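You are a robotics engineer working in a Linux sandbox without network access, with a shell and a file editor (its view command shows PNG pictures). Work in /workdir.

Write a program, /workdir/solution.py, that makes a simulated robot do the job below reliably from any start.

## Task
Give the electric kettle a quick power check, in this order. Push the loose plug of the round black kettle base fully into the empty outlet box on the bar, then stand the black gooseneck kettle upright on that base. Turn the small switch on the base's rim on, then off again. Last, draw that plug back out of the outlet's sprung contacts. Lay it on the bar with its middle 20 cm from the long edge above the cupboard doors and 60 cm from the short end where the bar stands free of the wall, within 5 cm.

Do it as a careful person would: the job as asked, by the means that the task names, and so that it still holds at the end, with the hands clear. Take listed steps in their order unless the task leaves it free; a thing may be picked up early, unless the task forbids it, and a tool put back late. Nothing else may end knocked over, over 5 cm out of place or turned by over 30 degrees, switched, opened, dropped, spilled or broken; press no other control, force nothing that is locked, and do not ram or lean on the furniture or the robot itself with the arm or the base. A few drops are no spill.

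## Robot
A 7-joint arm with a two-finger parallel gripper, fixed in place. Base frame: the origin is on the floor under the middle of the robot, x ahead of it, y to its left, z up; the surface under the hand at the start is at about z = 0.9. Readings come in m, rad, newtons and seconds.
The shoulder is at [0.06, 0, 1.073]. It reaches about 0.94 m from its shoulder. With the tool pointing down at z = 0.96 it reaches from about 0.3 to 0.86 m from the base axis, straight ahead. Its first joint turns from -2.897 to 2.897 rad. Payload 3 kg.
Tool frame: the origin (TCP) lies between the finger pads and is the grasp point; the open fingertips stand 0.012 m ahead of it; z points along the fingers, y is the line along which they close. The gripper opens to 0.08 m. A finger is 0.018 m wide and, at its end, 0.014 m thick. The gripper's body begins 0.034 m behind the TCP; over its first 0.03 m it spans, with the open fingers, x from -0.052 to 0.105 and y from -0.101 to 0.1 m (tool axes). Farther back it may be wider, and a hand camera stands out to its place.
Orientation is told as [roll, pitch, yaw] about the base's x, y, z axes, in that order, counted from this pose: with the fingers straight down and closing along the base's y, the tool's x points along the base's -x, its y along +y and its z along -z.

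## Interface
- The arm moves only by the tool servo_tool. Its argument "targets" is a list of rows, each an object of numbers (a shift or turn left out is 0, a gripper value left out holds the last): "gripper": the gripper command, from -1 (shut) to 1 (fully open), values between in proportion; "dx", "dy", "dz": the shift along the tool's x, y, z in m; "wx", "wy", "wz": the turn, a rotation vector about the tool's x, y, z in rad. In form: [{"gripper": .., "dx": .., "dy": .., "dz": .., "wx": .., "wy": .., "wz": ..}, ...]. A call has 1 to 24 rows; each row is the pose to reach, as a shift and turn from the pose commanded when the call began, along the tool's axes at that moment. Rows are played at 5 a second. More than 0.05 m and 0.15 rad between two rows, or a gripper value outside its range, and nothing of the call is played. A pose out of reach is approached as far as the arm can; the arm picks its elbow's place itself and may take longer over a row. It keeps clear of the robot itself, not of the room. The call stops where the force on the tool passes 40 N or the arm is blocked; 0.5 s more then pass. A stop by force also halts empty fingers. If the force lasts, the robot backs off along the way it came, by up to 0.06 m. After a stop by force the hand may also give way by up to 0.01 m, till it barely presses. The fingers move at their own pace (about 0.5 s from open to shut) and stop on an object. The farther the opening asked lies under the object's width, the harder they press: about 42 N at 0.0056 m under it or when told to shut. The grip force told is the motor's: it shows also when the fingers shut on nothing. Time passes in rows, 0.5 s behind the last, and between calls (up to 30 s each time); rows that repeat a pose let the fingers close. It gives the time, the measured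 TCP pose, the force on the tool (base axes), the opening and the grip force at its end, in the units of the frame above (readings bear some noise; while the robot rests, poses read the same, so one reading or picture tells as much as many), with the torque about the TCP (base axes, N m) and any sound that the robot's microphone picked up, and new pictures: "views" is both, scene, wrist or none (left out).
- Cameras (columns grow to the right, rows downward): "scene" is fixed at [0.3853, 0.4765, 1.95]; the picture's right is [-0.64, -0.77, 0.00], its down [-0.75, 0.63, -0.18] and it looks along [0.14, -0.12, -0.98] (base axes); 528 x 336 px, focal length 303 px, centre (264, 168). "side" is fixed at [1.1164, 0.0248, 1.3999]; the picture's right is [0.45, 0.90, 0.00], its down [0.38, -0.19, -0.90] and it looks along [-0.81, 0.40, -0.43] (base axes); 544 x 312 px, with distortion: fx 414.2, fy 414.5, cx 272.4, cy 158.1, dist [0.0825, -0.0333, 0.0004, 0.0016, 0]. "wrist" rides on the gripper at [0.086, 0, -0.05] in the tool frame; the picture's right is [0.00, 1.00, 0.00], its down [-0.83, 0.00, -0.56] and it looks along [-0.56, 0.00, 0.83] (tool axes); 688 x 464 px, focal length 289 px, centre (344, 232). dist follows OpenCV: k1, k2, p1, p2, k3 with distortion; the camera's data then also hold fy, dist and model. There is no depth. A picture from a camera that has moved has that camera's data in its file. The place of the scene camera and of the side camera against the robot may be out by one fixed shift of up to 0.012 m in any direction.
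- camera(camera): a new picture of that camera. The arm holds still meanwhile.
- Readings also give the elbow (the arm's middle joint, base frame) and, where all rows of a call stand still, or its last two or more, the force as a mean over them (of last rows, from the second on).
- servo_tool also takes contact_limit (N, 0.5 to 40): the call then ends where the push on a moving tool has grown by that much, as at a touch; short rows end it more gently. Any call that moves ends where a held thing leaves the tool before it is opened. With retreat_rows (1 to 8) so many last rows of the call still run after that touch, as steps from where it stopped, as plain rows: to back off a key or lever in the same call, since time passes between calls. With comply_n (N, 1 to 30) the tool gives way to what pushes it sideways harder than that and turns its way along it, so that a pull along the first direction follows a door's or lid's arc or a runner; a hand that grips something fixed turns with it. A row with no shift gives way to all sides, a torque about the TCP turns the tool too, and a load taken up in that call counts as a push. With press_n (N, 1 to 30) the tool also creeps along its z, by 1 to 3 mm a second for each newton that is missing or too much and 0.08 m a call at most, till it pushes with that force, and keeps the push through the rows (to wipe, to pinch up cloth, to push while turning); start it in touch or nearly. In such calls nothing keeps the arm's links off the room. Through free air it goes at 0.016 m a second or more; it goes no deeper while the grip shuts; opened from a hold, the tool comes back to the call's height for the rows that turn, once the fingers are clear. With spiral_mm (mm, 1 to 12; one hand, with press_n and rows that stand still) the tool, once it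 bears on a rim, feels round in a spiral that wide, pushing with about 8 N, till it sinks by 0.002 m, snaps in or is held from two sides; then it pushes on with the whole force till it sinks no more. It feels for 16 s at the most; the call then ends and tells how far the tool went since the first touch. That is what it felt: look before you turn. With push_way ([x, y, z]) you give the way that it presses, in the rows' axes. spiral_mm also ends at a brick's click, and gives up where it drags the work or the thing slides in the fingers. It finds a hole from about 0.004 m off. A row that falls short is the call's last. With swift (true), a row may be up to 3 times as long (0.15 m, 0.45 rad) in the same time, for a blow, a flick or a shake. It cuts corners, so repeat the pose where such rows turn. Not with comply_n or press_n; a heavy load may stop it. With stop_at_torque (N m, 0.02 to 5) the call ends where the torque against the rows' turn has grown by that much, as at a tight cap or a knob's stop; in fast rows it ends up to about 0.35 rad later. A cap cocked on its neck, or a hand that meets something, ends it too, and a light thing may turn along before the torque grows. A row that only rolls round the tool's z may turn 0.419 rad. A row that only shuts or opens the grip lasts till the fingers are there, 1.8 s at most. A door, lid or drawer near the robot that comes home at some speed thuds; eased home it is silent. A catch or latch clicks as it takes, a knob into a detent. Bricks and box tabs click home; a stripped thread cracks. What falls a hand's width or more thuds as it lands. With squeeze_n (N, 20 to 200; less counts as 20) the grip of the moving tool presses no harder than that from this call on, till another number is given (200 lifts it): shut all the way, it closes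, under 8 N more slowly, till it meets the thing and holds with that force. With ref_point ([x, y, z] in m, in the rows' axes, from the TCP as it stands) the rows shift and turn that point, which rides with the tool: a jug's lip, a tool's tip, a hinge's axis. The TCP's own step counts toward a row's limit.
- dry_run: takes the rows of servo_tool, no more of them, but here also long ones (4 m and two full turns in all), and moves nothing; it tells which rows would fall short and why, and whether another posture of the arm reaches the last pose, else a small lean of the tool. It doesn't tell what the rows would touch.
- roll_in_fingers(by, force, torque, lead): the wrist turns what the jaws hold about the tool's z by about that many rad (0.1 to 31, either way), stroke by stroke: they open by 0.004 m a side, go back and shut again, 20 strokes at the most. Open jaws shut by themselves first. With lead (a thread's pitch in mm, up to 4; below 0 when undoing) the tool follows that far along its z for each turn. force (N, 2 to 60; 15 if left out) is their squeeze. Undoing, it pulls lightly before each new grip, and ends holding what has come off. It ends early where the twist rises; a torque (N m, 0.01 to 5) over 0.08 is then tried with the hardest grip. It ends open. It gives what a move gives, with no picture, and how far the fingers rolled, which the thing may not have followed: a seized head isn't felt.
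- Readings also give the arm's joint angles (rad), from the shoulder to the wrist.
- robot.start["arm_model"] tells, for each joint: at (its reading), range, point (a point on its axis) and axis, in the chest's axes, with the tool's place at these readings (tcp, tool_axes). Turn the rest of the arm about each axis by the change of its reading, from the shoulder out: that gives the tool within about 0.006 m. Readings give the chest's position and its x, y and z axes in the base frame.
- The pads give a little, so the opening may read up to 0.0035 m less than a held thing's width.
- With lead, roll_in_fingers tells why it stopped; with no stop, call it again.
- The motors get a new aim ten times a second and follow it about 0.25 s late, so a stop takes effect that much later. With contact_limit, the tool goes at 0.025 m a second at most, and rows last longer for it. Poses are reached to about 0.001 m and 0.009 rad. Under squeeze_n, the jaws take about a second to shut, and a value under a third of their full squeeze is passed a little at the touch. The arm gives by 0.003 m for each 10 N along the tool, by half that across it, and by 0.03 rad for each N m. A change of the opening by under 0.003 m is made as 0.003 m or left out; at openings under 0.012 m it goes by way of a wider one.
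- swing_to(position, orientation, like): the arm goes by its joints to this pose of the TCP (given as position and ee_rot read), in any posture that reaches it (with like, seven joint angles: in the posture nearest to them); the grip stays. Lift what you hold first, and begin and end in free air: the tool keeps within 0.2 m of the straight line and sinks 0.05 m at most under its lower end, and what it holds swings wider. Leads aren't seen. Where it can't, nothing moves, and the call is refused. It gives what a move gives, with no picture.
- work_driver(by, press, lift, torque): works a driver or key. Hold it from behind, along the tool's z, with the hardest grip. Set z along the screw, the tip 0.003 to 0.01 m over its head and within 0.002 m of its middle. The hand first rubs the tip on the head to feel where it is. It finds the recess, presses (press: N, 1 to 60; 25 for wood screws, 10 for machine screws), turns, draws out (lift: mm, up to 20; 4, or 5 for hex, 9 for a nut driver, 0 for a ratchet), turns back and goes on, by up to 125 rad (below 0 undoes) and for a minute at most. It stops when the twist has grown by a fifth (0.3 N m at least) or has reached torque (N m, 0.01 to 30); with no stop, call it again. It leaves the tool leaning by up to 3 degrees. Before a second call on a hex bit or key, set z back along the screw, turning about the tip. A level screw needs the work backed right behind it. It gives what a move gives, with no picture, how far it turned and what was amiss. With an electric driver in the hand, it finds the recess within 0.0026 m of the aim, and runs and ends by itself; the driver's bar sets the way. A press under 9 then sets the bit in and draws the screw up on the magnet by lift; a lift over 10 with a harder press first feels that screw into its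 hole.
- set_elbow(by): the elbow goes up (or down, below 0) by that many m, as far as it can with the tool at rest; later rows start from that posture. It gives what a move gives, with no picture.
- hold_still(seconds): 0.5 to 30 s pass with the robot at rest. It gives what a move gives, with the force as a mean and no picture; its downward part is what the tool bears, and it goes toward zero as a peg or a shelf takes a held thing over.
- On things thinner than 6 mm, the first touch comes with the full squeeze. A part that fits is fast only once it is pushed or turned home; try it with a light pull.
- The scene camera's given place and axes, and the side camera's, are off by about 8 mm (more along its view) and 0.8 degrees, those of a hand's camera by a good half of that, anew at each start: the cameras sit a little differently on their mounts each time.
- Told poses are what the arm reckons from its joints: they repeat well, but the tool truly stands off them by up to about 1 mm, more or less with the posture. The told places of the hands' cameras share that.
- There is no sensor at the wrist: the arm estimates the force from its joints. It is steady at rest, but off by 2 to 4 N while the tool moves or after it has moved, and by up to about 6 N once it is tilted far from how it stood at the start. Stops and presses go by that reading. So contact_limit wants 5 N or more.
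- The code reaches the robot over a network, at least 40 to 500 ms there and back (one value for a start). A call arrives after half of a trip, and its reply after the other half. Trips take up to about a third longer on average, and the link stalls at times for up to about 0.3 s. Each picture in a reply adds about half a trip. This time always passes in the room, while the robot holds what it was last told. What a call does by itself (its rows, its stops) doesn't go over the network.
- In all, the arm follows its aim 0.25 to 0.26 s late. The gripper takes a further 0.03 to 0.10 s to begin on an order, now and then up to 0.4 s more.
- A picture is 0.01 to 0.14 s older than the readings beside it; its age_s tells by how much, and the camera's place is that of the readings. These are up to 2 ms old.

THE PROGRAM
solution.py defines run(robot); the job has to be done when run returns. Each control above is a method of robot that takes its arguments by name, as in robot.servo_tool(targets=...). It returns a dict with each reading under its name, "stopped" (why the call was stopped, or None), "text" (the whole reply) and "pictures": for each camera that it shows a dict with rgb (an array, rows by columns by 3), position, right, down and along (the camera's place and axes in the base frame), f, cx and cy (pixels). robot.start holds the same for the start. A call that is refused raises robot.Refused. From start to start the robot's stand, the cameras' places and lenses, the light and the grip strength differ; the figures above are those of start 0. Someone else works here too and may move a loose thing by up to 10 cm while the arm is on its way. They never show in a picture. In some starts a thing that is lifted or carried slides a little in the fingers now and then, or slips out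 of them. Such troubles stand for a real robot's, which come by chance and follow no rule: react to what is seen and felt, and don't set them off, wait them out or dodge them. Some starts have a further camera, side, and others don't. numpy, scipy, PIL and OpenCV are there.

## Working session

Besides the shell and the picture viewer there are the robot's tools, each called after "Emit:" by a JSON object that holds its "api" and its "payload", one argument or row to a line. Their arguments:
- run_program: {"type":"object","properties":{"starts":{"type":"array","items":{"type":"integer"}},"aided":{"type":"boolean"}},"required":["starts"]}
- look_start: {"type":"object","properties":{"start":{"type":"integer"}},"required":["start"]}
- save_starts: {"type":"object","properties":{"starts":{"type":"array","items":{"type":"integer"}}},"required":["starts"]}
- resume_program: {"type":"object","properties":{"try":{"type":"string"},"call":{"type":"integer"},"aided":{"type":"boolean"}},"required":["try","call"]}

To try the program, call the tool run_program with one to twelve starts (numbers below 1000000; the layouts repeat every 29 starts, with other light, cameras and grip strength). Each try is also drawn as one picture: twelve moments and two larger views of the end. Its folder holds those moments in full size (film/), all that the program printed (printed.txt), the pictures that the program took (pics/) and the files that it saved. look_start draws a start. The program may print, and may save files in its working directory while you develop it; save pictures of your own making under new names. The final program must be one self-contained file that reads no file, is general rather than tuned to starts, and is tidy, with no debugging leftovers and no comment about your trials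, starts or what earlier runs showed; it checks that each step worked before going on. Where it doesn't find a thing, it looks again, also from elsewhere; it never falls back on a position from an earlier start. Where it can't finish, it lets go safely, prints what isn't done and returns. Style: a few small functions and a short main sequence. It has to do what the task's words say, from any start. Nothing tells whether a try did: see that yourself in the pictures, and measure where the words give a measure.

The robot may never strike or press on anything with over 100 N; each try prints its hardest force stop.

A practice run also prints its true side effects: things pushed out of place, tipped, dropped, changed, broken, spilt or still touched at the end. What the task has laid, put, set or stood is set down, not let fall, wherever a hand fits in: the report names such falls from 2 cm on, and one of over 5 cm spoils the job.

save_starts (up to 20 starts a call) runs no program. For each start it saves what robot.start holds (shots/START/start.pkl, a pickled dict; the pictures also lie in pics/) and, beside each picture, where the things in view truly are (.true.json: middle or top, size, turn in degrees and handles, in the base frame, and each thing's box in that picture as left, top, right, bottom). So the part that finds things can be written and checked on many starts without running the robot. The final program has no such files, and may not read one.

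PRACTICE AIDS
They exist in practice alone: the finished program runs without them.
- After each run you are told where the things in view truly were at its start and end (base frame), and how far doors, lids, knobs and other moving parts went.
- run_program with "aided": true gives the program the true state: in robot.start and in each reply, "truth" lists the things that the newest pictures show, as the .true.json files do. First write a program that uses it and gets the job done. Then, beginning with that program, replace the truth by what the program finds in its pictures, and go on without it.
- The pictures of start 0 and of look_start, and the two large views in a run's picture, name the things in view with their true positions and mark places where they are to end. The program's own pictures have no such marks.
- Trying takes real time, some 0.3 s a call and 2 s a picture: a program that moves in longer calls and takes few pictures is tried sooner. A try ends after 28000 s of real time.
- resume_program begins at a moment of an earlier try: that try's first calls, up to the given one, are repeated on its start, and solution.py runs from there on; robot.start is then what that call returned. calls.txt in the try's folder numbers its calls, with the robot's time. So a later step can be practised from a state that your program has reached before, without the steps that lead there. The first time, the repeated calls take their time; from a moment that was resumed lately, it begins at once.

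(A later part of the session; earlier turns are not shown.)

```bash
cd /workdir && ls && cat final.py
```

```text
aided_body.py
arm_dev.py
base_dev.py
cal0.py
cal1.py
col_dev.py
data_dev.py
fin_dev.py
final.py
good1_dev.py
inj_dev.py
kin_dev.py
lib_dev.py
logs_dev.py
mk_dev.py
mont.py
off_dev.py
pics
rect.py
runs
shim_dev.py
shots
show_dev.py
sim_dev.py
solution.py
start0
sum_dev.py
tune_dev.py
vis_dev.py
"""Power check of a kettle: plug in, kettle on its base, switch on and off, unplug, lay the plug down.

All things are found with the wrist camera: the outlet by its two holes, which also calibrate that camera,
and the black things by fitting the outlines of simple solid models to their silhouettes.
"""
import itertools
from collections import namedtuple
from types import SimpleNamespace

import cv2
import numpy as np
from numpy.linalg import norm
from scipy.ndimage import map_coordinates, maximum_filter1d
from scipy.optimize import least_squares
from scipy.spatial.transform import Rotation

BAR = 0.9
SURVEY_HEIGHT, CLEAR_HEIGHT = 1.37, 1.2
FROM_LONG_EDGE, FROM_SHORT_END = 0.2, 0.6
ATTEMPTS = 5
# The tool's azimuth, radius, yaw and lean for each view of the overview.
SURVEY = [(1.0, 0.45, 1.0, -12), (0.5, 0.4, 0.3, -5), (0.0, 0.42, -0.1, -15), (-0.45, 0.45, -0.9, -15),
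          (0.35, 0.55, 1.2, -10)]
UP = np.array([0.0, 0.0, 1.0])


class Setback(Exception):
    """Something did not go as it should; the step has to begin again."""


def require(condition, otherwise):
    if not condition:
        raise Setback(otherwise)


# Geometry

class Pose:
    """A place p and axes R. Calling it maps points from its own frame to the outer one."""

    def __init__(self, p=(0, 0, 0), R=np.eye(3)):
        self.p, self.R = np.array(p, float), R

    def __call__(self, points):
        return np.asarray(points) @ self.R.T + self.p

    def __matmul__(self, other):
        return Pose(self(other.p), self.R @ other.R)

    def __add__(self, shift):
        return Pose(self.p + shift, self.R)

    def inverse(self):
        return Pose(-self.p @ self.R, self.R.T)

    def moved(self, twist):
        return self @ Pose(twist[:3], Rotation.from_rotvec(twist[3:]).as_matrix())

    def twist_to(self, other):
        step = self.inverse() @ other
        return np.r_[step.p, Rotation.from_matrix(step.R).as_rotvec()]

    def backed(self, distance):
        return self + self.R[:, 2] * -distance


def turned(yaw=0.0, pitch=0.0, roll=0.0):
    return Rotation.from_euler('xyz', [roll, pitch, yaw]).as_matrix()


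def heading(vector):
    return np.arctan2(vector[1], vector[0])


def way(yaw):
    return np.array([np.cos(yaw), np.sin(yaw), 0.0])


def lean(yaw=0.0, degrees=0.0):
    """Tool axes: the fingers point down and lean toward yaw, with the camera on the lower side."""
    return turned(yaw, -np.radians(degrees)) @ np.diag([-1.0, 1.0, -1.0])


def lean_over(yaw, degrees):
    """The same with the camera on the upper side."""
    return lean(yaw + np.pi, -degrees)


def tool_pose(reply):
    return Pose(reply['position'], turned(*reply['ee_rot'][::-1]) @ lean())


def camera_pose(picture):
    return Pose(picture['position'], np.c_[picture['right'], picture['down'], picture['along']])


# Shapes: lists of convex parts, each a cloud of points

def box(x, y, z):
    return np.array(list(itertools.product(x, y, z)))


def rounded(half, radius, middle=(0, 0, 0)):
    ball = np.array([turned(a, b)[:, 0] for a in np.arange(16) * np.pi / 8 for b in np.arange(-4, 5) * np.pi / 8])
    return middle + ball * radius + np.sign(ball.round(6) + 1e-9) * (np.array(half) - radius)


def lathe(*profile):
    ring = np.array([way(a) for a in np.arange(48) * np.pi / 24])
    return np.concatenate([ring * radius + UP * z for radius, z in profile])


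def tube(*knots):
    balls = [rounded([radius] * 3, radius, (x, 0, z)) for x, z, radius in knots]
    return [np.r_[a, b] for a, b in zip(balls, balls[1:])]


FINGER = [box((-0.012, 0.012), (-0.002, 0.018), (-0.009, 0.014)),
          np.r_[box((-0.012, 0.012), (0.003, 0.018), [0]), box((-0.014, 0.014), (0.01, 0.032), [-0.04])]]
HAND_RADIUS, TURNING_ROOM = 0.11, 0.14

# Outlet: the origin is between the holes, x points out of the face.
HOLE_HEIGHT, HOLE_SPACING, BOX_WIDTH = 0.062, 0.019, 0.086
HOLES = box([0], (-HOLE_SPACING / 2, HOLE_SPACING / 2), [0])
SEAT = Pose((0.013, 0, 0), turned(pitch=np.pi / 2))
PULL_GRIP = Pose((0.016, 0, 0.011), lean_over(np.pi, 15))

# Plug: the origin is the middle of the body, x points to the cord, the pins point along -z.
PLUG_BODY = [rounded((0.020, 0.018, 0.012), 0.0066)]
PLUG_NECK = tube((0.018, 0.002, 0.0056), (0.029, 0.002, 0.0056))
PINS = [np.concatenate([rounded([0.0021] * 3, 0.0021, hole - UP * z) for z in (0.011, 0.029)]) for hole in HOLES]
PLUG_WIDTH, PIN_LENGTH, CORD_LENGTH = 0.036, 0.019, 0.36
PLUG_GRIP = Pose((0, 0, 0.0055), lean(0, 30))

# Base: the origin is on the bar under its middle, x points to the switch.
DISC = [lathe((0.082, 0.001), (0.083, 0.022))]
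SWITCH = [box((0.075, 0.1175), (-0.029, 0.029), (0.0, 0.0095)), box((0.088, 0.126), (-0.0125, 0.0125), (0.0225, 0.0265))]
PLATE_HEIGHT = 0.018
SWITCH_TOUCH = Pose((0.118, 0, 0.0424), lean(np.pi, 30))
SWITCH_GRIP = Pose((0.117, 0, 0.0285), lean(np.pi, 32))
SWITCH_HINGE, SWITCH_THROW = Pose((0.092, 0, 0.025)), np.radians(15)

# Kettle: the origin is the middle of its foot, x points to the spout.
BELLY = [(0.070, 0.002), (0.0708, 0.02), (0.0695, 0.031), (0.0662, 0.044), (0.0573, 0.074), (0.0477, 0.104),
         (0.0441, 0.129), (0.0419, 0.149)]
POT = [lathe(*BELLY[:4]), *(lathe(*BELLY[i:i + 2]) for i in range(3, 7)),
       lathe((0.043, 0.146), (0.043, 0.152), (0.01, 0.159)), lathe((0.0141, 0.165), (0.0141, 0.174))]
HANDLE = tube((-0.115, 0.042, 0.010), (-0.112, 0.088, 0.0124), (-0.103, 0.124, 0.010))
SPOUT = tube((0.090, 0.03, 0.005), (0.101, 0.089, 0.0045), (0.1095, 0.132, 0.004), (0.134, 0.133, 0.0035))
KETTLE_GRIP = Pose((-0.0885, 0, 0.098), lean_over(0, 80))
HANDLE_ASIDE = 0.62  # rad off the line to the robot: room for the wrist, and the switch stays free

# core: the part that is fitted first; waist, radius: the height and size of its dark patch as seen from above;
# rests: how it can lie on the bar; slack, play: how freely it shifts and turns there and between the fingers.
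Thing = namedtuple('Thing', 'name shape core waist radius rests slack play')
STANDING = [0.01, 0.01, 0.0005, 0, 0, 0.2]
BASE = Thing('base', DISC + SWITCH, DISC, 0.015, 0.078, [Pose()], STANDING, None)
KETTLE = Thing('kettle', POT + HANDLE + SPOUT, POT, 0.04, 0.06, [Pose()], STANDING,
               [0.004, 0.003, 0.004, 0.03, 0.06, 0.02])
PLUG = Thing('plug', PLUG_BODY + PLUG_NECK, PLUG_BODY, 0.03, 0.016,
             [Pose(UP * 0.031), Pose(UP * 0.027, turned(pitch=0.5))], [0.01, 0.01, 0.003, 0.2, 0.2, 0.2],
             [0.003, 0.0002, 0.003, 0.002, 0.04, 0.002])
SLIDES = [Pose((x, 0, z), turned(pitch=pitch)) for pitch in (0, -0.09, 0.09)
          for x, z in ((0, 0), (0.005, 0), (-0.005, 0), (0, 0.005), (0, -0.005))]


# Seeing

class View:
    """A wrist picture. All views share one mount: the correction of the camera's told pose."""

    def __init__(self, reply, mount):
        picture = reply['pictures']['wrist']
        self.mount, self.told = mount, camera_pose(picture)
        self.focal, self.centre = picture['f'], np.array([picture['cx'], picture['cy']]) - 0.5
        self.grey = cv2.GaussianBlur(picture['rgb'].mean(2).astype(np.float32), (0, 0), 0.7) + 4
        tool, half = tool_pose(reply), reply['finger_gap'] / 2
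        self.clear = 1 - self.cover([tool((part + [0, half, 0]) * [1, side, 1]) for part in FINGER for side in (-1, 1)])

    def camera(self):
        return self.told.moved(self.mount)

    def project(self, points):
        seen = self.camera().inverse()(points)
        return seen[..., :2] / np.maximum(seen[..., 2:], 5e-3) * self.focal + self.centre

    def on_level(self, pixels, z):
        camera = self.camera()
        rays = np.c_[(pixels - self.centre) / self.focal, np.ones(len(pixels))] @ camera.R.T
        return camera.p + rays * (z - camera.p[2]) / np.minimum(rays[:, 2:], -1e-3)

    def cover(self, parts):
        mask = np.zeros(self.grey.shape, np.float32)
        for part in parts:
            cv2.fillConvexPoly(mask, cv2.convexHull(self.project(part).round().astype(np.int32)), 1)
        return mask


def sample(image, pixels):
    return map_coordinates(image, [pixels[..., 1], pixels[..., 0]], order=1)


def dark_dots(view):
    """Pixel centres of the dark dots on a light ground that could be an outlet's holes."""
    around = cv2.morphologyEx(view.grey, cv2.MORPH_CLOSE, np.ones((19, 19)))
    depth = (1 - view.grey / around) * (around > 0.6 * np.percentile(view.grey, 80)) * view.clear
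    depth -= np.clip(0.08 / (view.told.p[2] - BAR - HOLE_HEIGHT), 0.17, 0.4)
    _, labels, stats, centres = cv2.connectedComponentsWithStats((depth > 0).astype(np.uint8))
    distance = norm(view.on_level(centres, BAR + HOLE_HEIGHT) - view.camera().p, axis=1)
    size = stats[:, 2:4].max(1) * distance / view.focal
    dots = []
    for label in np.flatnonzero((size > 0.002) & (size < 0.013)):
        rows, columns = np.nonzero(labels == label)
        dots.append(np.average([columns, rows], axis=1, weights=depth[rows, columns]))
    return np.reshape(dots, (-1, 2))


def hole_pairs(view):
    """Pairs of dots spaced like the holes, each with the outlet's pose that it stands for."""
    dots = dark_dots(view)
    places = view.on_level(dots, BAR + HOLE_HEIGHT)
    for i, j in itertools.permutations(range(len(dots)), 2):
        span = places[j] - places[i]
        if abs(norm(span) - HOLE_SPACING) < 0.003 and np.cross(span, UP) @ (view.told.p - places[i]) > 0:
            yield dots[[i, j]], Pose(places[[i, j]].mean(0), turned(heading(span) - np.pi / 2))


def sightings_of(outlet, pairs):
    def distance(pair):
        return norm(outlet.twist_to(pair[1]) / ([0.03] * 3 + [0.35] * 3))

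    nearest = {view: min(found, key=distance) for view, found in pairs.items() if found}
    return {view: pair[0] for view, pair in nearest.items() if distance(pair) < 1}


def find_outlet(views, least):
    """The empty outlet, if so many views agree on it. Adjusts the camera's mount to what they show."""
    pairs = {view: list(hole_pairs(view)) for view in views}
    guesses = [pair[1] for view in views[::-1] for pair in pairs[view]]
    guess = max(guesses, key=lambda pose: len(sightings_of(pose, pairs)), default=None)
    sightings, mount = sightings_of(guess, pairs), views[0].mount
    require(len(sightings) >= least, 'the empty outlet was not found')

    def misfit(x):
        mount[:] = x[:6]
        holes = Pose(x[6:9], turned(x[9]))(HOLES)
        errors = [(view.project(holes) - dots).ravel() for view, dots in sightings.items()]
        return np.concatenate(errors + [x[:6] * 40, [(x[8] - BAR - HOLE_HEIGHT) * 400]])

    x = np.r_[mount, guess.p, heading(guess.R[:, 0])]
    for scale in (5, 0.7):
        x = least_squares(misfit, x, loss='cauchy', f_scale=scale, x_scale=0.01).x
    mount[:] = x[:6]
    return Pose(x[6:9], turned(x[9]))


def placed(shape, pose):
    return [pose(part) for part in shape]


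def outline(view, parts, hidden):
    """Points on the parts' silhouette that nothing hides, with their outward normals in the picture."""
    points, normals = [], []
    for part in parts:
        pixels = view.project(part)
        loop = cv2.convexHull(pixels.astype(np.float32), returnPoints=False)[:, 0]
        loop = np.r_[loop, loop[0]]
        sides = np.diff(pixels[loop], axis=0)
        lengths = norm(sides, axis=1) + 1e-9
        ends = np.cumsum(lengths)
        along = np.arange(0, ends[-1], max(2.5, ends[-1] / 200))
        side = np.searchsorted(ends, along)
        back = ((ends[side] - along) / lengths[side])[:, None]
        points.append(part[loop[side]] * back + part[loop[side + 1]] * (1 - back))
        normals.append(sides[side, ::-1] * [1, -1] / lengths[side, None])
    points, normals = np.concatenate(points), np.concatenate(normals)
    keep = sample(view.clear * (1 - view.cover([*parts, *hidden])), view.project(points) + 2 * normals) > 0.7
    return points[keep], normals[keep]


def edges(view, parts, reach, hidden):
    """For each outline point, the dark-to-light edge within reach (pixels), and whether it is a clear one."""
    points, normals = outline(view, parts, hidden)
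    steps = np.arange(-reach - 2, reach + 2.1, 0.5)
    pixels = view.project(points)
    profiles = sample(view.grey, pixels[:, None] + steps[:, None] * normals[:, None]) + 1
    rise = np.log(profiles[:, 8:] / profiles[:, :-8])
    best = np.argmax(rise * (1 - 0.4 * np.abs(steps[4:-4]) / reach), axis=1)
    window = np.take_along_axis(profiles, best[:, None] + np.arange(9), axis=1)
    slope = np.maximum(np.diff(window), 0) ** 2 + 1e-9
    offsets = steps[best] + 0.25 + 0.5 * (slope * np.arange(8)).sum(1) / slope.sum(1)
    return points, normals, pixels + offsets[:, None] * normals, window[:, -1] > 1.15 * window[:, 0]


def on_edges(views, shape, pose, hidden=(), within=1.5):
    """For each point of the outline, whether it lies on an edge."""
    hits = []
    for view in views:
        points, _, found, clear = edges(view, placed(shape, pose), 2 * within, hidden)
        hits.extend(clear & (norm(found - view.project(points), axis=1) < within))
    return hits


def match(*arguments, **options):
    hits = on_edges(*arguments, **options)
    return sum(hits) / max(len(hits), 30)


def evidence(*arguments, **options):
    """Hits less misses: unlike their share, this doesn't favour a turn that hides a handle or a spout."""
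    hits = on_edges(*arguments, **options)
    return 2 * sum(hits) - len(hits)


def fit(views, shape, pose, slack, hidden=(), reaches=(12, 8, 4, 3)):
    """The pose near the given one that lays the outline on the edges."""
    x = np.zeros(6)
    for reach in reaches:
        now = pose.moved(x * slack)
        marks = [edges(view, placed(shape, now), reach, hidden) for view in views]

        def misfit(x):
            move = pose.moved(x * slack) @ now.inverse()
            errors = np.concatenate([((view.project(move(points)) - found) * normals).sum(1) * clear
                                     for view, (points, normals, found, clear) in zip(views, marks)])
            return np.r_[np.arctan(errors * 3 / reach) * reach / 3, x]

        x = least_squares(misfit, x, method='lm', max_nfev=40).x
    return pose.moved(x * slack)


CELL = 0.005
GRID = np.stack(np.meshgrid(np.arange(-0.1, 1.1, CELL), np.arange(-1.1, 1.2, CELL), [0], indexing='ij'), -1)[:, :, 0]


def plan(views, z):
    """A map of the log brightness on the level z, masked where no view shows it."""
    layers = []
    for view in views:
        pixels = view.project(GRID + UP * z)
        layers.append(np.ma.array(np.log(sample(view.grey, pixels) + 1), mask=sample(view.clear, pixels) < 0.99))
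    return np.ma.median(np.ma.stack(layers), axis=0)


def blur(image, kernel):
    weight = cv2.filter2D(1.0 - np.ma.getmaskarray(image), -1, kernel / kernel.sum())
< truncated lines 377-505 >
...not open')

    def bears_weight(self):
        return self.tare - self.reply['force'][2] > 6

    def view(self):
        self.stay([{'dx': 0}], views='wrist')
        return View(self.reply, self.mount)

    def look_at(self, point, axes, height):
        """A view centred on the point, with the tool at that height, or as nearly so as the arm reaches."""
        camera = Pose(UP * height, axes) @ self.lens
        centre = camera.p + camera.R[:, 2] * (point[2] - camera.p[2]) / camera.R[2, 2]
        self.try_move(Pose(UP * height + point - centre, axes))
        require(not self.reply['stopped'], self.reply['stopped'])
        return self.view()

    def withdraw(self):
        """Backs out along the fingers, rises clear of everything and stands the open hand upright."""
        if self.pose.p[2] < BAR + 0.15:
            self.move(self.pose.backed(0.06))
        azimuth, radius, height = heading(self.pose.p), norm(self.pose.p[:2]), max(self.pose.p[2], CLEAR_HEIGHT)
        steeper = Rotation.from_rotvec(np.cross(UP, self.pose.R[:, 2]) * 0.3).as_matrix()
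        self.move(Pose(way(azimuth) * min(radius, 0.7) + UP * height, steeper @ self.pose.R))
        self.open()
        self.swing(Pose(way(azimuth) * np.clip(radius, 0.45, 0.6) + UP * height, lean(azimuth)))

    def let_go(self):
        """Sets down whatever the hand still holds, and gets clear."""
        if self.holding:
            self.try_move(self.pose + UP * -0.045, step=0.004, contact_limit=8)
        if self.holding or self.gap < 0.044:
            self.open(0.06 if 0.02 < self.gap < 0.044 else 0.08)
        self.withdraw()


# Handling

def locate(arm, scene, thing, last):
    """Finds a thing anew at its last place; failing that, all round the base, from higher up and other sides."""
    tilt = np.clip((norm(last.p[:2]) - 0.68) * 100, -10, 25)
    for height, turns, near, within in ((1.16, (-0.4, 0.4), last.p, 0.05), (1.26, (0.7, 0, -0.7), scene.base.p, 0.4)):
        views = [arm.look_at(last.p, lean(heading(last.p) + turn, tilt), height) for turn in turns]
        pose = find(views, thing, near, within)
        if pose:
            return pose, views
    raise Setback(f'the {thing.name} was not found')


def grasp(arm, thing, pose, grip, views, hidden=()):
    """Aims anew from close by, brings the fingers round the thing, checks that it is still there and shuts them."""
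    arm.move((pose @ grip).backed(0.08), step=0.025, contact_limit=20)
    view = arm.view()
    pose = fit([*views, view], thing.shape, pose, thing.slack, hidden, reaches=(6, 4, 3))
    require(match([view], thing.core, pose, hidden, within=3) > 0.6, f'the {thing.name} has moved')
    arm.move(pose @ grip, step=0.005, contact_limit=12)
    require(match([arm.view()], thing.core, pose, hidden, within=6) > 0.5, f'the {thing.name} has moved')
    arm.take_hold()


def in_hand(arm, view, thing, grip, details=()):
    """The tool's pose in the frame of the held thing, which may have slid since it was held by that grip."""
    poses = [fit([view], thing.core, arm.pose @ slide @ grip.inverse(), thing.play) for slide in SLIDES]
    matches = np.array([match([view], thing.core, pose) for pose in poses])
    pose = poses[np.argmax(matches > matches.max() - 0.04)]
    pose = fit([view], [*thing.core, *details], pose, thing.play, reaches=(6, 4, 3))
    return pose.inverse() @ arm.pose if matches.max() > 0.5 else grip


def require_plug(arm):
    arm.holding = arm.holding and arm.gap > 0.01
    require(abs(arm.gap - PLUG_WIDTH) < 0.005, 'the plug is not in the fingers')


def toward_base(scene):
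    """The way along the outlet's face that leads toward the base."""
    across = scene.outlet.R[:, 1]
    return across * np.sign((scene.base.p - scene.outlet.p) @ across)


def draw_clear(arm, scene):
    """Draws the plug away from the outlet box, where the hand only fits with its broad side toward the box."""
    out = scene.outlet.R[:, 0]
    pinch = Pose(scene.plug.p + UP * 0.005, lean(heading(-out), 25))
    spot = scene.outlet.p + out * TURNING_ROOM - toward_base(scene) * BOX_WIDTH
    arm.move(pinch.backed(0.15))
    arm.try_move(pinch, step=0.01, contact_limit=10)
    arm.take_hold(squeeze=20)
    arm.move(Pose([*spot[:2], pinch.p[2] + 0.012], pinch.R), contact_limit=15)
    scene.plug = Pose(arm.pose.p)


def take_plug(arm, scene):
    """Picks the plug up from the bar. The elbow is rolled so that the forearm stays high at the outlet."""
    scene.plug, views = locate(arm, scene, PLUG, scene.plug)
    ahead, aside, _ = scene.outlet.inverse()(scene.plug.p)
    if np.hypot(ahead, max(abs(aside) - BOX_WIDTH / 2, 0)) < HAND_RADIUS:
        draw_clear(arm, scene)
        raise Setback('the plug lay too close to the outlet box')
    roll, pitch, yaw = Rotation.from_matrix(scene.plug.R).as_euler('xyz')
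    grip = Pose(scene.plug.p, turned(yaw, pitch, np.clip(roll, -0.25, 0.25))) @ PLUG_GRIP
    arm.open(0.064)
    arm.swing(Pose([*grip.backed(0.1).p[:2], CLEAR_HEIGHT - 0.03], lean(yaw, 10)), elbow=0.45)
    grasp(arm, PLUG, scene.plug, scene.plug.inverse() @ grip, views)
    require_plug(arm)
    arm.move(arm.pose + UP * 0.025, step=0.01)


def carry_plug(arm, scene, target):
    """Carries the plug low over the bar; it is turned half way with the hand upright and clear of the outlet box."""
    start, end = ((heading(pose.R[:, 1]) % (2 * np.pi) - np.pi / 2) for pose in (arm.pose, target))
    ahead, aside, _ = scene.outlet.inverse()((arm.pose.p + target.p) / 2)
    middle = Pose(scene.outlet([max(ahead, TURNING_ROOM), aside, 0.014]), lean((start + end) / 2))
    for pose in (middle, target):
        arm.move(pose, step=0.02, turn=0.07, contact_limit=20)
        scene.plug = Pose(arm.pose.p - UP * 0.03)
        require_plug(arm)


def lay_plug(arm, scene, spot):
    """Sets the held plug down on its pins, with its cord along the outlet's face toward the base."""
    over = Pose([*spot[:2], BAR + 0.058], lean(heading(toward_base(scene)), 32))
    carry_plug(arm, scene, over)
    require(not arm.try_move(over + UP * -0.035, step=0.003, contact_limit=7), 'the plug did not touch the bar')
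    arm.open(0.06)


def insert(arm, scene):
    """Lines the held plug up with the holes and pushes it home; tells whether it snapped in."""
    view = arm.view()
    scene.outlet = find_outlet([*scene.views, view], 5)
    out, grip = scene.outlet.R[:, 0], in_hand(arm, view, PLUG, PLUG_GRIP)
    arm.move(scene.outlet @ SEAT @ grip + out * (PIN_LENGTH + 0.007), step=0.01)
    home = scene.outlet @ SEAT @ in_hand(arm, arm.view(), PLUG, grip, PINS)
    arm.move(home + out * (PIN_LENGTH + 0.004), step=0.01)
    require_plug(arm)
    arm.heard = ''
    if arm.try_move(home + out * (PIN_LENGTH - 0.005), step=0.002, contact_limit=8):
        arm.try_move(home + out * -0.012, step=0.003, contact_limit=33)
    else:
        arm.stay([{'dx': 0}] * 3, press_n=30, spiral_mm=4, push_way=(-out @ arm.pose.R).tolist())
    if 'snap' not in arm.heard:
        arm.move(arm.pose + out * (0.045 - (arm.pose.p - home.p) @ out), step=0.004)
    return 'snap' in arm.heard


def pull_plug(arm, scene):
    """Draws the plug straight out, gripping it from above so that the forearm clears the kettle."""
    grip, out = scene.outlet @ PULL_GRIP, scene.outlet.R[:, 0]
    arm.swing(grip + out * 0.07 + UP * 0.25)
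    arm.open(0.06)
    arm.move(grip.backed(0.1))
    arm.move(grip.backed(0.025))
    arm.move(grip, step=0.004, contact_limit=12)
    arm.shut()
    require_plug(arm)
    arm.heard, scene.plug = '', scene.outlet @ SEAT + out * 0.04
    arm.try_move(arm.pose + out * 0.035, step=0.003)
    arm.holding = scene.unplugged = 'pop' in arm.heard
    require(scene.unplugged, 'the plug did not come out')
    require_plug(arm)


def hold_kettle_over(arm, place, grip, height):
    """Brings the held kettle level over a place; gives the grip as it then is, and the view that shows it."""
    arm.move(place @ grip + UP * height, step=0.012)
    view = arm.view()
    require(arm.bears_weight(), 'the kettle is not in the hand')
    return in_hand(arm, view, KETTLE, grip), view


def set_kettle(arm, place, grip):
    """Lowers the held kettle until the place bears it, and lets go."""
    grip, _ = hold_kettle_over(arm, place, grip, 0.012)
    arm.move(place @ grip + UP * 0.008, step=0.005)
    arm.try_move(place @ grip + UP * -0.008, step=0.002, contact_limit=8)
    arm.open()


def inspect_kettle(arm, scene):
    """Looks at the kettle and the base under it from two sides."""
    place = scene.base.p
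    views = [arm.look_at(place, lean(heading(place) + turn, 10), CLEAR_HEIGHT - 0.02) for turn in (0.3, -0.8)]
    base = placed(BASE.shape, scene.base)
    scene.kettle = fit(views, KETTLE.shape, scene.kettle, [0.01, 0.01, 0.003, 0.05, 0.05, 0.1], base)
    scene.base = fit(views, BASE.shape, scene.base, BASE.slack, placed(KETTLE.shape, scene.kettle))
    scene.on_base = match(views, KETTLE.shape, scene.kettle, base, within=3) > 0.6
    return views


def press_switch(arm, scene):
    """Presses the switch's paddle down with the shut fingertips."""
    touch = scene.base @ SWITCH_TOUCH
    arm.shut()
    arm.move(touch + UP * 0.008, step=0.015)
    arm.heard = ''
    for depth in (0.008, 0.012):
        if 'click' not in arm.heard:
            arm.try_move(touch + UP * -depth, step=0.002, contact_limit=28)
    scene.switched_on = 'click' in arm.heard
    arm.move(touch + UP * 0.015)
    require(scene.switched_on, 'the switch did not click')


def lift_switch(arm, scene):
    """Pinches the switch's paddle and turns it back up about its hinge."""
    grip, hinge = scene.base @ SWITCH_GRIP, scene.base @ SWITCH_HINGE
    arm.open(0.048)
    arm.move(grip.backed(0.025))
    arm.heard = ''
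    arm.move(grip, step=0.01)
    arm.shut(squeeze=30)
    for share in (0.5, 1.0, 1.25):
        if 'click' not in arm.heard:
            arm.try_move(hinge @ Pose(R=turned(pitch=-SWITCH_THROW * share)) @ hinge.inverse() @ grip, turn=0.04)
    arm.open(0.048)
    require('click' in arm.heard, 'the switch did not click back')


# The steps of the job

def survey(arm, scene):
    """Finds the outlet, the base, the kettle, the plug and the plug's last place."""
    arm.move(Pose([*arm.pose.p[:2], SURVEY_HEIGHT], arm.pose.R))
    shift, overview = next(scene.sweeps), []
    for azimuth, radius, yaw, tilt in SURVEY:
        arm.move(Pose(way(azimuth + shift) * radius + UP * SURVEY_HEIGHT, lean(yaw + shift, tilt)))
        overview.append(arm.view())
    scene.views += overview
    outlet = find_outlet(scene.views, 3)
    scene.views += [arm.look_at(outlet.p, lean(heading(-outlet.R[:, 0]) + turn, tilt), height)
                    for turn, tilt, height in ((0.7, 18, 1.1), (-0.5, 22, 1.06))]
    scene.outlet = find_outlet(scene.views, 5)
    scene.base, scene.kettle = (find(overview, thing, np.zeros(3), 1.05) for thing in (BASE, KETTLE))
    require(scene.base and scene.kettle, 'the kettle or its base was not found')
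    scene.plug = find(overview, PLUG, scene.base.p, CORD_LENGTH)
    require(scene.plug, 'the plug was not found')
    scene.goal = find_goal(overview, scene.base.p)


def plug_in(arm, scene):
    take_plug(arm, scene)
    free_spot = scene.plug.p
    carry_plug(arm, scene, scene.outlet @ SEAT @ PLUG_GRIP + scene.outlet.R[:, 0] * 0.05)
    if not (insert(arm, scene) or insert(arm, scene)):
        lay_plug(arm, scene, free_spot)
        raise Setback('the plug did not go in')
    arm.open(0.06)
    arm.move(arm.pose.backed(0.03))
    view, seat = arm.view(), scene.outlet @ SEAT
    plug = fit([view], PLUG.core, seat, [0.002, 0.002, 0.002, 0, 0, 0], reaches=(6, 4, 3))
    require(match([view], PLUG.core, plug) > 0.5 and norm(plug.p - seat.p) < 0.005, 'the plug is not in the outlet')


def stand_kettle(arm, scene):
    if scene.on_base:
        views = inspect_kettle(arm, scene)
    else:
        scene.base, _ = locate(arm, scene, BASE, scene.base)
        scene.kettle, views = locate(arm, scene, KETTLE, scene.kettle)
    arm.swing(scene.kettle @ Pose((-0.22, 0, 0.25), lean_over(0, 65)), wrist=(2.0, 0.9, 0.55))
    grasp(arm, KETTLE, scene.kettle, KETTLE_GRIP, views, placed(BASE.shape, scene.base))
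    grip, _ = hold_kettle_over(arm, scene.kettle, KETTLE_GRIP, BAR + 0.04 - scene.kettle.p[2])
    place = Pose(scene.base.p + UP * PLATE_HEIGHT, turned(heading(scene.base.p) + HANDLE_ASIDE))
    grip, view = hold_kettle_over(arm, place, grip, 0.022)
    if match([view], BASE.shape, scene.base, placed(KETTLE.shape, arm.pose @ grip.inverse()), within=3) < 0.6:
        set_kettle(arm, scene.kettle, hold_kettle_over(arm, scene.kettle, grip, 0.04)[0])
        raise Setback('the base has moved')
    scene.kettle, scene.on_base = place, True
    set_kettle(arm, place, grip)
    arm.withdraw()
    inspect_kettle(arm, scene)
    require(scene.on_base and norm((scene.kettle.p - scene.base.p)[:2]) < 0.007 and scene.kettle.R[2, 2] > np.cos(0.05),
            'the kettle does not stand upright on the middle of its base')


def work_switch(arm, scene):
    inspect_kettle(arm, scene)
    require(scene.on_base, 'the kettle is no longer where it was stood')
    near = (scene.base @ SWITCH_TOUCH).backed(0.09)
    arm.swing(Pose([*near.p[:2], CLEAR_HEIGHT], lean(heading(near.R[:, 2]), 10)), elbow=-0.3)
    arm.move(near)
    if not scene.switched_on:
        press_switch(arm, scene)
    lift_switch(arm, scene)


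def put_plug_away(arm, scene):
    (take_plug if scene.unplugged else pull_plug)(arm, scene)
    lay_plug(arm, scene, scene.goal)
    arm.withdraw()
    scene.plug, _ = locate(arm, scene, PLUG, scene.plug)
    require(norm((scene.plug.p - scene.goal)[:2]) < 0.035, 'the plug lies too far from its place')


STEPS = [('finding the things', survey),
         ('plugging in', plug_in),
         ('standing the kettle on its base', stand_kettle),
         ('turning the switch on and off', work_switch),
         ('unplugging and laying the plug down', put_plug_away)]


def succeeds(action, arm, *arguments):
    try:
        action(arm, *arguments)
    except (Setback, arm.robot.Refused) as reason:
        print('Setback:', reason)
        return False
    return True


def carry_out(step, arm, scene):
    """Tries a step until its checks hold. After each try the hand lets go and gets clear."""
    for _ in range(ATTEMPTS):
        done = succeeds(step, arm, scene)
        clear = succeeds(Arm.let_go, arm) or succeeds(Arm.let_go, arm)
        if done or not clear:
            return done and clear
    return False


def run(robot):
    arm = Arm(robot)
    scene = SimpleNamespace(sweeps=itertools.cycle((0.0, 0.25, -0.25)), views=[],
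                            on_base=False, switched_on=False, unplugged=False)
    for index, (_, step) in enumerate(STEPS):
        if not carry_out(step, arm, scene):
            print('Not done:', '; '.join(name for name, _ in STEPS[index:]))
            return
    print('The power check is done.')
```

```bash
cd /workdir && cat mk_dev.py inj_dev.py shim_dev.py show_dev.py; ls runs | tail -20
```

```text
import sys, pickle, ast
cases=ast.literal_eval(sys.argv[1])
C=[([float(x) for x in pickle.load(open(f'shots/{k}/start.pkl','rb'))['position']],v) for k,v in cases.items()]
open('solution.py','w').write(open('final.py').read()+open('shim_dev.py').read()+open('inj_dev.py').read().replace('@CASES@',repr(C)))
for c in C: print(c)


CASES = @CASES@
def _case(robot):
    p = np.array(robot.start['position'])
    return min(CASES, key=lambda c: norm(p - c[0]))[1]
_run2 = run
def run(robot):
    case = _case(robot); print('CASE', case)
    todo = {'armed': True}
    kind = case[0]
    if kind == 'kettle':
        def move_kettle(arm, scene):
            old = scene.kettle
            scene.kettle, views = locate(arm, scene, KETTLE, scene.kettle)
            arm.swing(scene.kettle @ Pose((-0.22, 0, 0.25), lean_over(0, 65)), wrist=(2.0, 0.9, 0.55))
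            grasp(arm, KETTLE, scene.kettle, KETTLE_GRIP, views, placed(BASE.shape, scene.base))
            grip, _ = hold_kettle_over(arm, scene.kettle, KETTLE_GRIP, 0.02)
            set_kettle(arm, Pose(scene.kettle.p + [*case[1:3], 0], turned(np.radians(case[3])) @ scene.kettle.R), grip)
            scene.kettle = old
        STEPS.insert(1, ('test: move kettle', move_kettle))
    if kind == 'plug':
        def move_plug(arm, scene):
            old = scene.plug
            take_plug(arm, scene)
            arm.move(Pose(arm.pose.p + [*case[1:3], 0], turned(np.radians(case[3])) @ arm.pose.R), step=0.01)
            arm.try_move(arm.pose + UP * -0.04, step=0.003, contact_limit=7)
            arm.open(0.06)
            scene.plug = old
        STEPS.insert(1, ('test: move plug', move_plug))
    if kind == 'slip':
        # case: which carry (1 in, 2 out), share of the way (0..2)
        count = [0]
        _carry = carry_plug
        def carry(arm, scene, target):
            count[0] += 1
            if count[0] == case[1]:
                real, legs = arm.move, [0]
                def move(pose, **kw):
                    legs[0] += 1
                    if legs[0] - 1 < case[2] <= legs[0]:
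                        real(arm.pose.moved(arm.pose.twist_to(pose) * (case[2] - legs[0] + 1)), **kw)
                        arm.stay([{'gripper': 0.3}] * 5); arm.view(); arm.shut()
                    real(pose, **kw)
                arm.move = move
                try: return _carry(arm, scene, target)
                finally: del arm.move
            return _carry(arm, scene, target)
        globals()['carry_plug'] = carry
    if kind == 'kslip':
        count = [0]
        _hold = hold_kettle_over
        def hold(arm, place, grip, height):
            count[0] += 1
            if count[0] == case[1]:
                goal = place @ grip + UP * height
                arm.move(arm.pose.moved(arm.pose.twist_to(goal) * case[2]), step=0.012)
                arm.stay([{'gripper': -0.1}] * 4); arm.view(); arm.shut()
            return _hold(arm, place, grip, height)
        globals()['hold_kettle_over'] = hold
    _run2(robot)


import pickle, sys
_run = run
PL, KE, SW, BA = 'kettle base plug', 'gooseneck kettle', 'kettle switch', "kettle's base"
class Spy:
    def __init__(s, robot):
        s.r, s.start, s.Refused, s.log, s.f = robot, robot.start, robot.Refused, [], open('log.txt', 'w')
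    def __getattr__(s, name):
        def call(**kw):
            fr, st = sys._getframe(1), []
            while fr and fr.f_code.co_name != 'succeeds':
                st.append('%s:%d' % (fr.f_code.co_name, fr.f_lineno)); fr = fr.f_back
            r = getattr(s.r, name)(**kw)
            tag = '/'.join(st[::-1][:3])
            extra = [l[:110] for l in r['text'].split('\n') if l.split(':')[0] not in ('time','position','ee_rot','force','ft_torque','finger_gap','grip_force','joint angles','elbow','chest position','chest axes') and not l.startswith('joints allow') and 'mean' not in l]
            T = {t['name']: (t.get('centre', t.get('top')), t.get('yaw'), t.get('tilt'), t.get('now')) for t in r.get('truth', []) if t['name'] in (PL, KE, SW, BA)} if r.get('pictures') else ''
            print(len(s.log), r['time'], tag, r['position'], r['ee_rot'], 'F', r['force'], r['finger_gap'], extra, 'q', np.round(r['joint angles'], 2).tolist(), T, file=s.f, flush=True)
            s.log.append((tag, {k: v for k, v in r.items() if k != 'pictures'}, {k: v for k, v in r.get('pictures', {}).items() if k == 'wrist'}))
            return r
        return call
def run(robot):
    spy = Spy(robot)
    _ih = in_hand
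    def ih(arm, view, thing, grip, details=()):
        g = _ih(arm, view, thing, grip, details); n = PLUG_GRIP if thing is PLUG else KETTLE_GRIP
        t = n.twist_to(g); print('   in_hand', thing.name, (t[:3] * 1e3).round(1), np.degrees(t[3:]).round(1), round(match([view], thing.core, arm.pose @ g.inverse()), 2), file=spy.f)
        return g
    globals()['in_hand'] = ih
    try: _run(spy)
    finally: pickle.dump(spy.log, open('log.pkl', 'wb'))
import sys,re
run=sys.argv[1]; a=int(sys.argv[2]) if len(sys.argv)>2 else 0; b=int(sys.argv[3]) if len(sys.argv)>3 else 999
n=0
for l in open(f'/workdir/runs/{run}/log.txt'):
    if l[0]!=' ': n=int(l.split()[0])
    if not a<=n<=b: continue
    l=re.sub(r":\d+","",l.rstrip())
    l=re.sub(r"'hardest[^']*',? ?|'stops so far[^']*',? ?","",l)
    l=l.replace("kettle base plug","P").replace("gooseneck kettle","K").replace("kettle's base","B").replace("kettle switch","S").replace(", None","").replace("the force on the tool changed by as much as was asked","TOUCH")
    l=re.sub(r"; the commanded[^']*","",l).replace("[] ","").replace(", ",",").replace("'","").replace('"','')
    if '-t' not in sys.argv: l=re.sub(r"\{.*","",l)
    print(l)
022_start7315
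022_start804224
022_start90820
023_start19
023_start20
023_start21
023_start22
023_start23
023_start24
023_start25
023_start26
024_start22
025_start20
025_start21
025_start22
025_start26
025_start27
025_start28
025_start29
025_start30
```

```bash
cd /workdir && sed -n 325,465p final.py
```

```text
                                     for view, (points, normals, found, clear) in zip(views, marks)])
            return np.r_[np.arctan(errors * 3 / reach) * reach / 3, x]

        x = least_squares(misfit, x, method='lm', max_nfev=40).x
    return pose.moved(x * slack)


CELL = 0.005
GRID = np.stack(np.meshgrid(np.arange(-0.1, 1.1, CELL), np.arange(-1.1, 1.2, CELL), [0], indexing='ij'), -1)[:, :, 0]


def plan(views, z):
    """A map of the log brightness on the level z, masked where no view shows it."""
    layers = []
    for view in views:
        pixels = view.project(GRID + UP * z)
        layers.append(np.ma.array(np.log(sample(view.grey, pixels) + 1), mask=sample(view.clear, pixels) < 0.99))
    return np.ma.median(np.ma.stack(layers), axis=0)


def blur(image, kernel):
    weight = cv2.filter2D(1.0 - np.ma.getmaskarray(image), -1, kernel / kernel.sum())
    return np.ma.array(cv2.filter2D(image.filled(0), -1, kernel / kernel.sum()), mask=weight < 0.6) / weight


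def dark_spots(views, thing, near, within):
    """The places on the bar with the clearest patches of the thing's size that are darker than all sides round them."""
    light = plan(views, BAR + thing.waist)
    size = int(thing.radius / CELL) + 6
    x, y = np.ogrid[-size:size + 1, -size:size + 1]
    beyond = np.hypot(x, y) * CELL - thing.radius
    sides = [blur(light, (beyond > 0.01) & (beyond < 0.025) & side) for side in (x > 0, x < 0, y > 0, y < 0)]
    score = (np.ma.stack(sides).min(0) - blur(light, beyond < 0)).filled(0)
    score *= norm(GRID[..., :2] - near[:2], axis=2) < within
    for _ in range(5):
        spot = GRID.reshape(-1, 3)[score.argmax()]
        if score.max() > 0.15:
            yield spot + UP * BAR
        score *= norm(GRID - spot, axis=2) > 1.5 * thing.radius


def likely_turns(views, shape, pose):
    turns = [Pose(pose.p, turned(yaw) @ pose.R) for yaw in np.radians(np.arange(0, 360, 5))]
    scores = np.array([evidence(views, shape, turn, within=3) for turn in turns])
    peaks = np.flatnonzero(scores == maximum_filter1d(scores, 7, mode='wrap'))
    return [turns[peak] for peak in peaks[np.argsort(-scores[peaks])][:4]]


def find(views, thing, near, within):
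    """The pose of a thing that rests on the bar, or None."""
    poses = []
    for spot, rest in itertools.product(dark_spots(views, thing, near, within), thing.rests):
        pose = fit(views, thing.core, Pose(spot) @ rest, [0.02, 0.02, 0, 0, 0, 0], reaches=(20, 10, 5))
        if match(views, thing.core, pose, within=4) > 0.6:
            poses += [fit(views, thing.shape, turn, thing.slack) for turn in likely_turns(views, thing.shape, pose)]
    poses = [pose for pose in poses if match(views, thing.shape, pose) > 0.78]
    return max(poses, key=lambda pose: evidence(views, thing.shape, pose), default=None)


def find_long_edge(light, on_bar):
    """The bar's edge between the robot and a point on the bar; x points into the bar."""
    slope = np.stack([cv2.Sobel(light, -1, *order, ksize=5) for order in ((0, 1), (1, 0))], -1)
    steep = norm(np.nan_to_num(slope), axis=2) > 10
    places, slopes = GRID[steep], slope[steep] / norm(slope[steep], axis=1)[:, None]
    lines = []
    for yaw in heading(on_bar) + np.radians(np.arange(-80, 80, 0.25)):
        depth = places @ way(yaw)
        along = (slopes @ way(yaw)[:2] > 0.95) & (depth > 0.05) & (depth < on_bar @ way(yaw) - 0.05)
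        votes = np.convolve(np.bincount((depth[along] / CELL).astype(int), minlength=3), [1, 2, 1], 'same')
        lines.append((votes.max(), yaw, (votes.argmax() + 0.5) * CELL))
    votes, yaw, depth = max(lines)
    require(votes > 100, 'the long edge of the bar was not found')
    return Pose(way(yaw) * depth + UP * BAR, turned(yaw))


def find_goal(views, on_bar):
    """The plug's last place, measured from the corner where the light bar top ends over the dark floor."""
    light = plan(views, BAR).filled(np.nan)
    edge = find_long_edge(light, on_bar)
    along = np.arange(-1.2, 1.2, CELL)
    strip = sample(light, (edge(box([0.02], along, [0])) - GRID[0, 0])[:, 1::-1] / CELL)
    strip[strip == 0] = np.nan
    total = np.cumsum(np.nan_to_num(strip - np.nanpercentile(strip, 75) + 0.9))
    dark_before, dark_after = total[0] - total.min(), total.max() - total[-1]
    require(max(dark_before, dark_after) > 5, 'the free end of the bar was not found')
    end, inward = (total.argmin(), 1) if dark_before > dark_after else (total.argmax(), -1)
    return edge([FROM_LONG_EDGE, along[end] + inward * FROM_SHORT_END, 0])


# Moving

class Arm:
    """The robot, its last readings and what it has heard since `heard` was cleared."""

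    def __init__(self, robot):
        self.robot, self.mount, self.heard = robot, np.zeros(6), ''
        self.holding, self.tare = False, 0.0
        self.note(robot.start)
        self.lens = self.pose.inverse() @ camera_pose(robot.start['pictures']['wrist'])

    def note(self, reply):
        self.reply, self.pose, self.gap = reply, tool_pose(reply), reply['finger_gap']
        self.heard += ''.join(line for line in reply['text'].splitlines() if line.startswith('heard'))
        return not reply['stopped'] and 'out of reach' not in reply['text']

    def stay(self, rows, **options):
        self.note(self.robot.servo_tool(targets=rows, **options))

    def try_move(self, target, step=0.04, turn=0.13, **options):
        """Goes straight toward the target and tells whether nothing stopped it."""
        for _ in range(4):
            twist = self.pose.twist_to(target)
            count = int(max(norm(twist[:3]) / step, norm(twist[3:]) / turn)) + 1
            rows = [dict(zip(('dx', 'dy', 'dz', 'wx', 'wy', 'wz'), (twist * min(i / count, 1)).tolist()))
                    for i in range(1, count + 2)]
            free = self.note(self.robot.servo_tool(targets=rows[:24], **options))
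            if not free or len(rows) <= 24:
                return free
        return False

    def move(self, target, **options):
        free = self.try_move(target, **options)
        require(free, self.reply['stopped'] or 'a pose is out of reach')

    def swing(self, target, elbow=0.0, wrist=None):
        """Goes by the joints to a posture with the elbow up, rolled to the right by `elbow`."""
        azimuth, angles = heading(target.p), Rotation.from_matrix(target.R @ lean()).as_euler('xyz')
        wrist = wrist or (0.0, 1.4, (azimuth - angles[2] + 3.9) % (2 * np.pi) - 3.9)
        reply = self.robot.swing_to(position=target.p.tolist(), orientation=angles.tolist(),
                                    like=[float(angle) for angle in (azimuth - elbow, 0.2, elbow, 1.8, *wrist)])
        require(self.note(reply) and reply['elbow'][2] > CLEAR_HEIGHT, 'the arm did not reach a safe posture')

    def shut(self, squeeze=100):
        """Shuts the fingers slowly. A stop by force leaves them slack, so they are told again."""
        for _ in range(3):
            self.stay([{'gripper': -1}] * 4, squeeze_n=squeeze)
            if not self.reply['stopped']:
                return
        raise Setback('the fingers did not shut')

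    def take_hold(self, **options):
```

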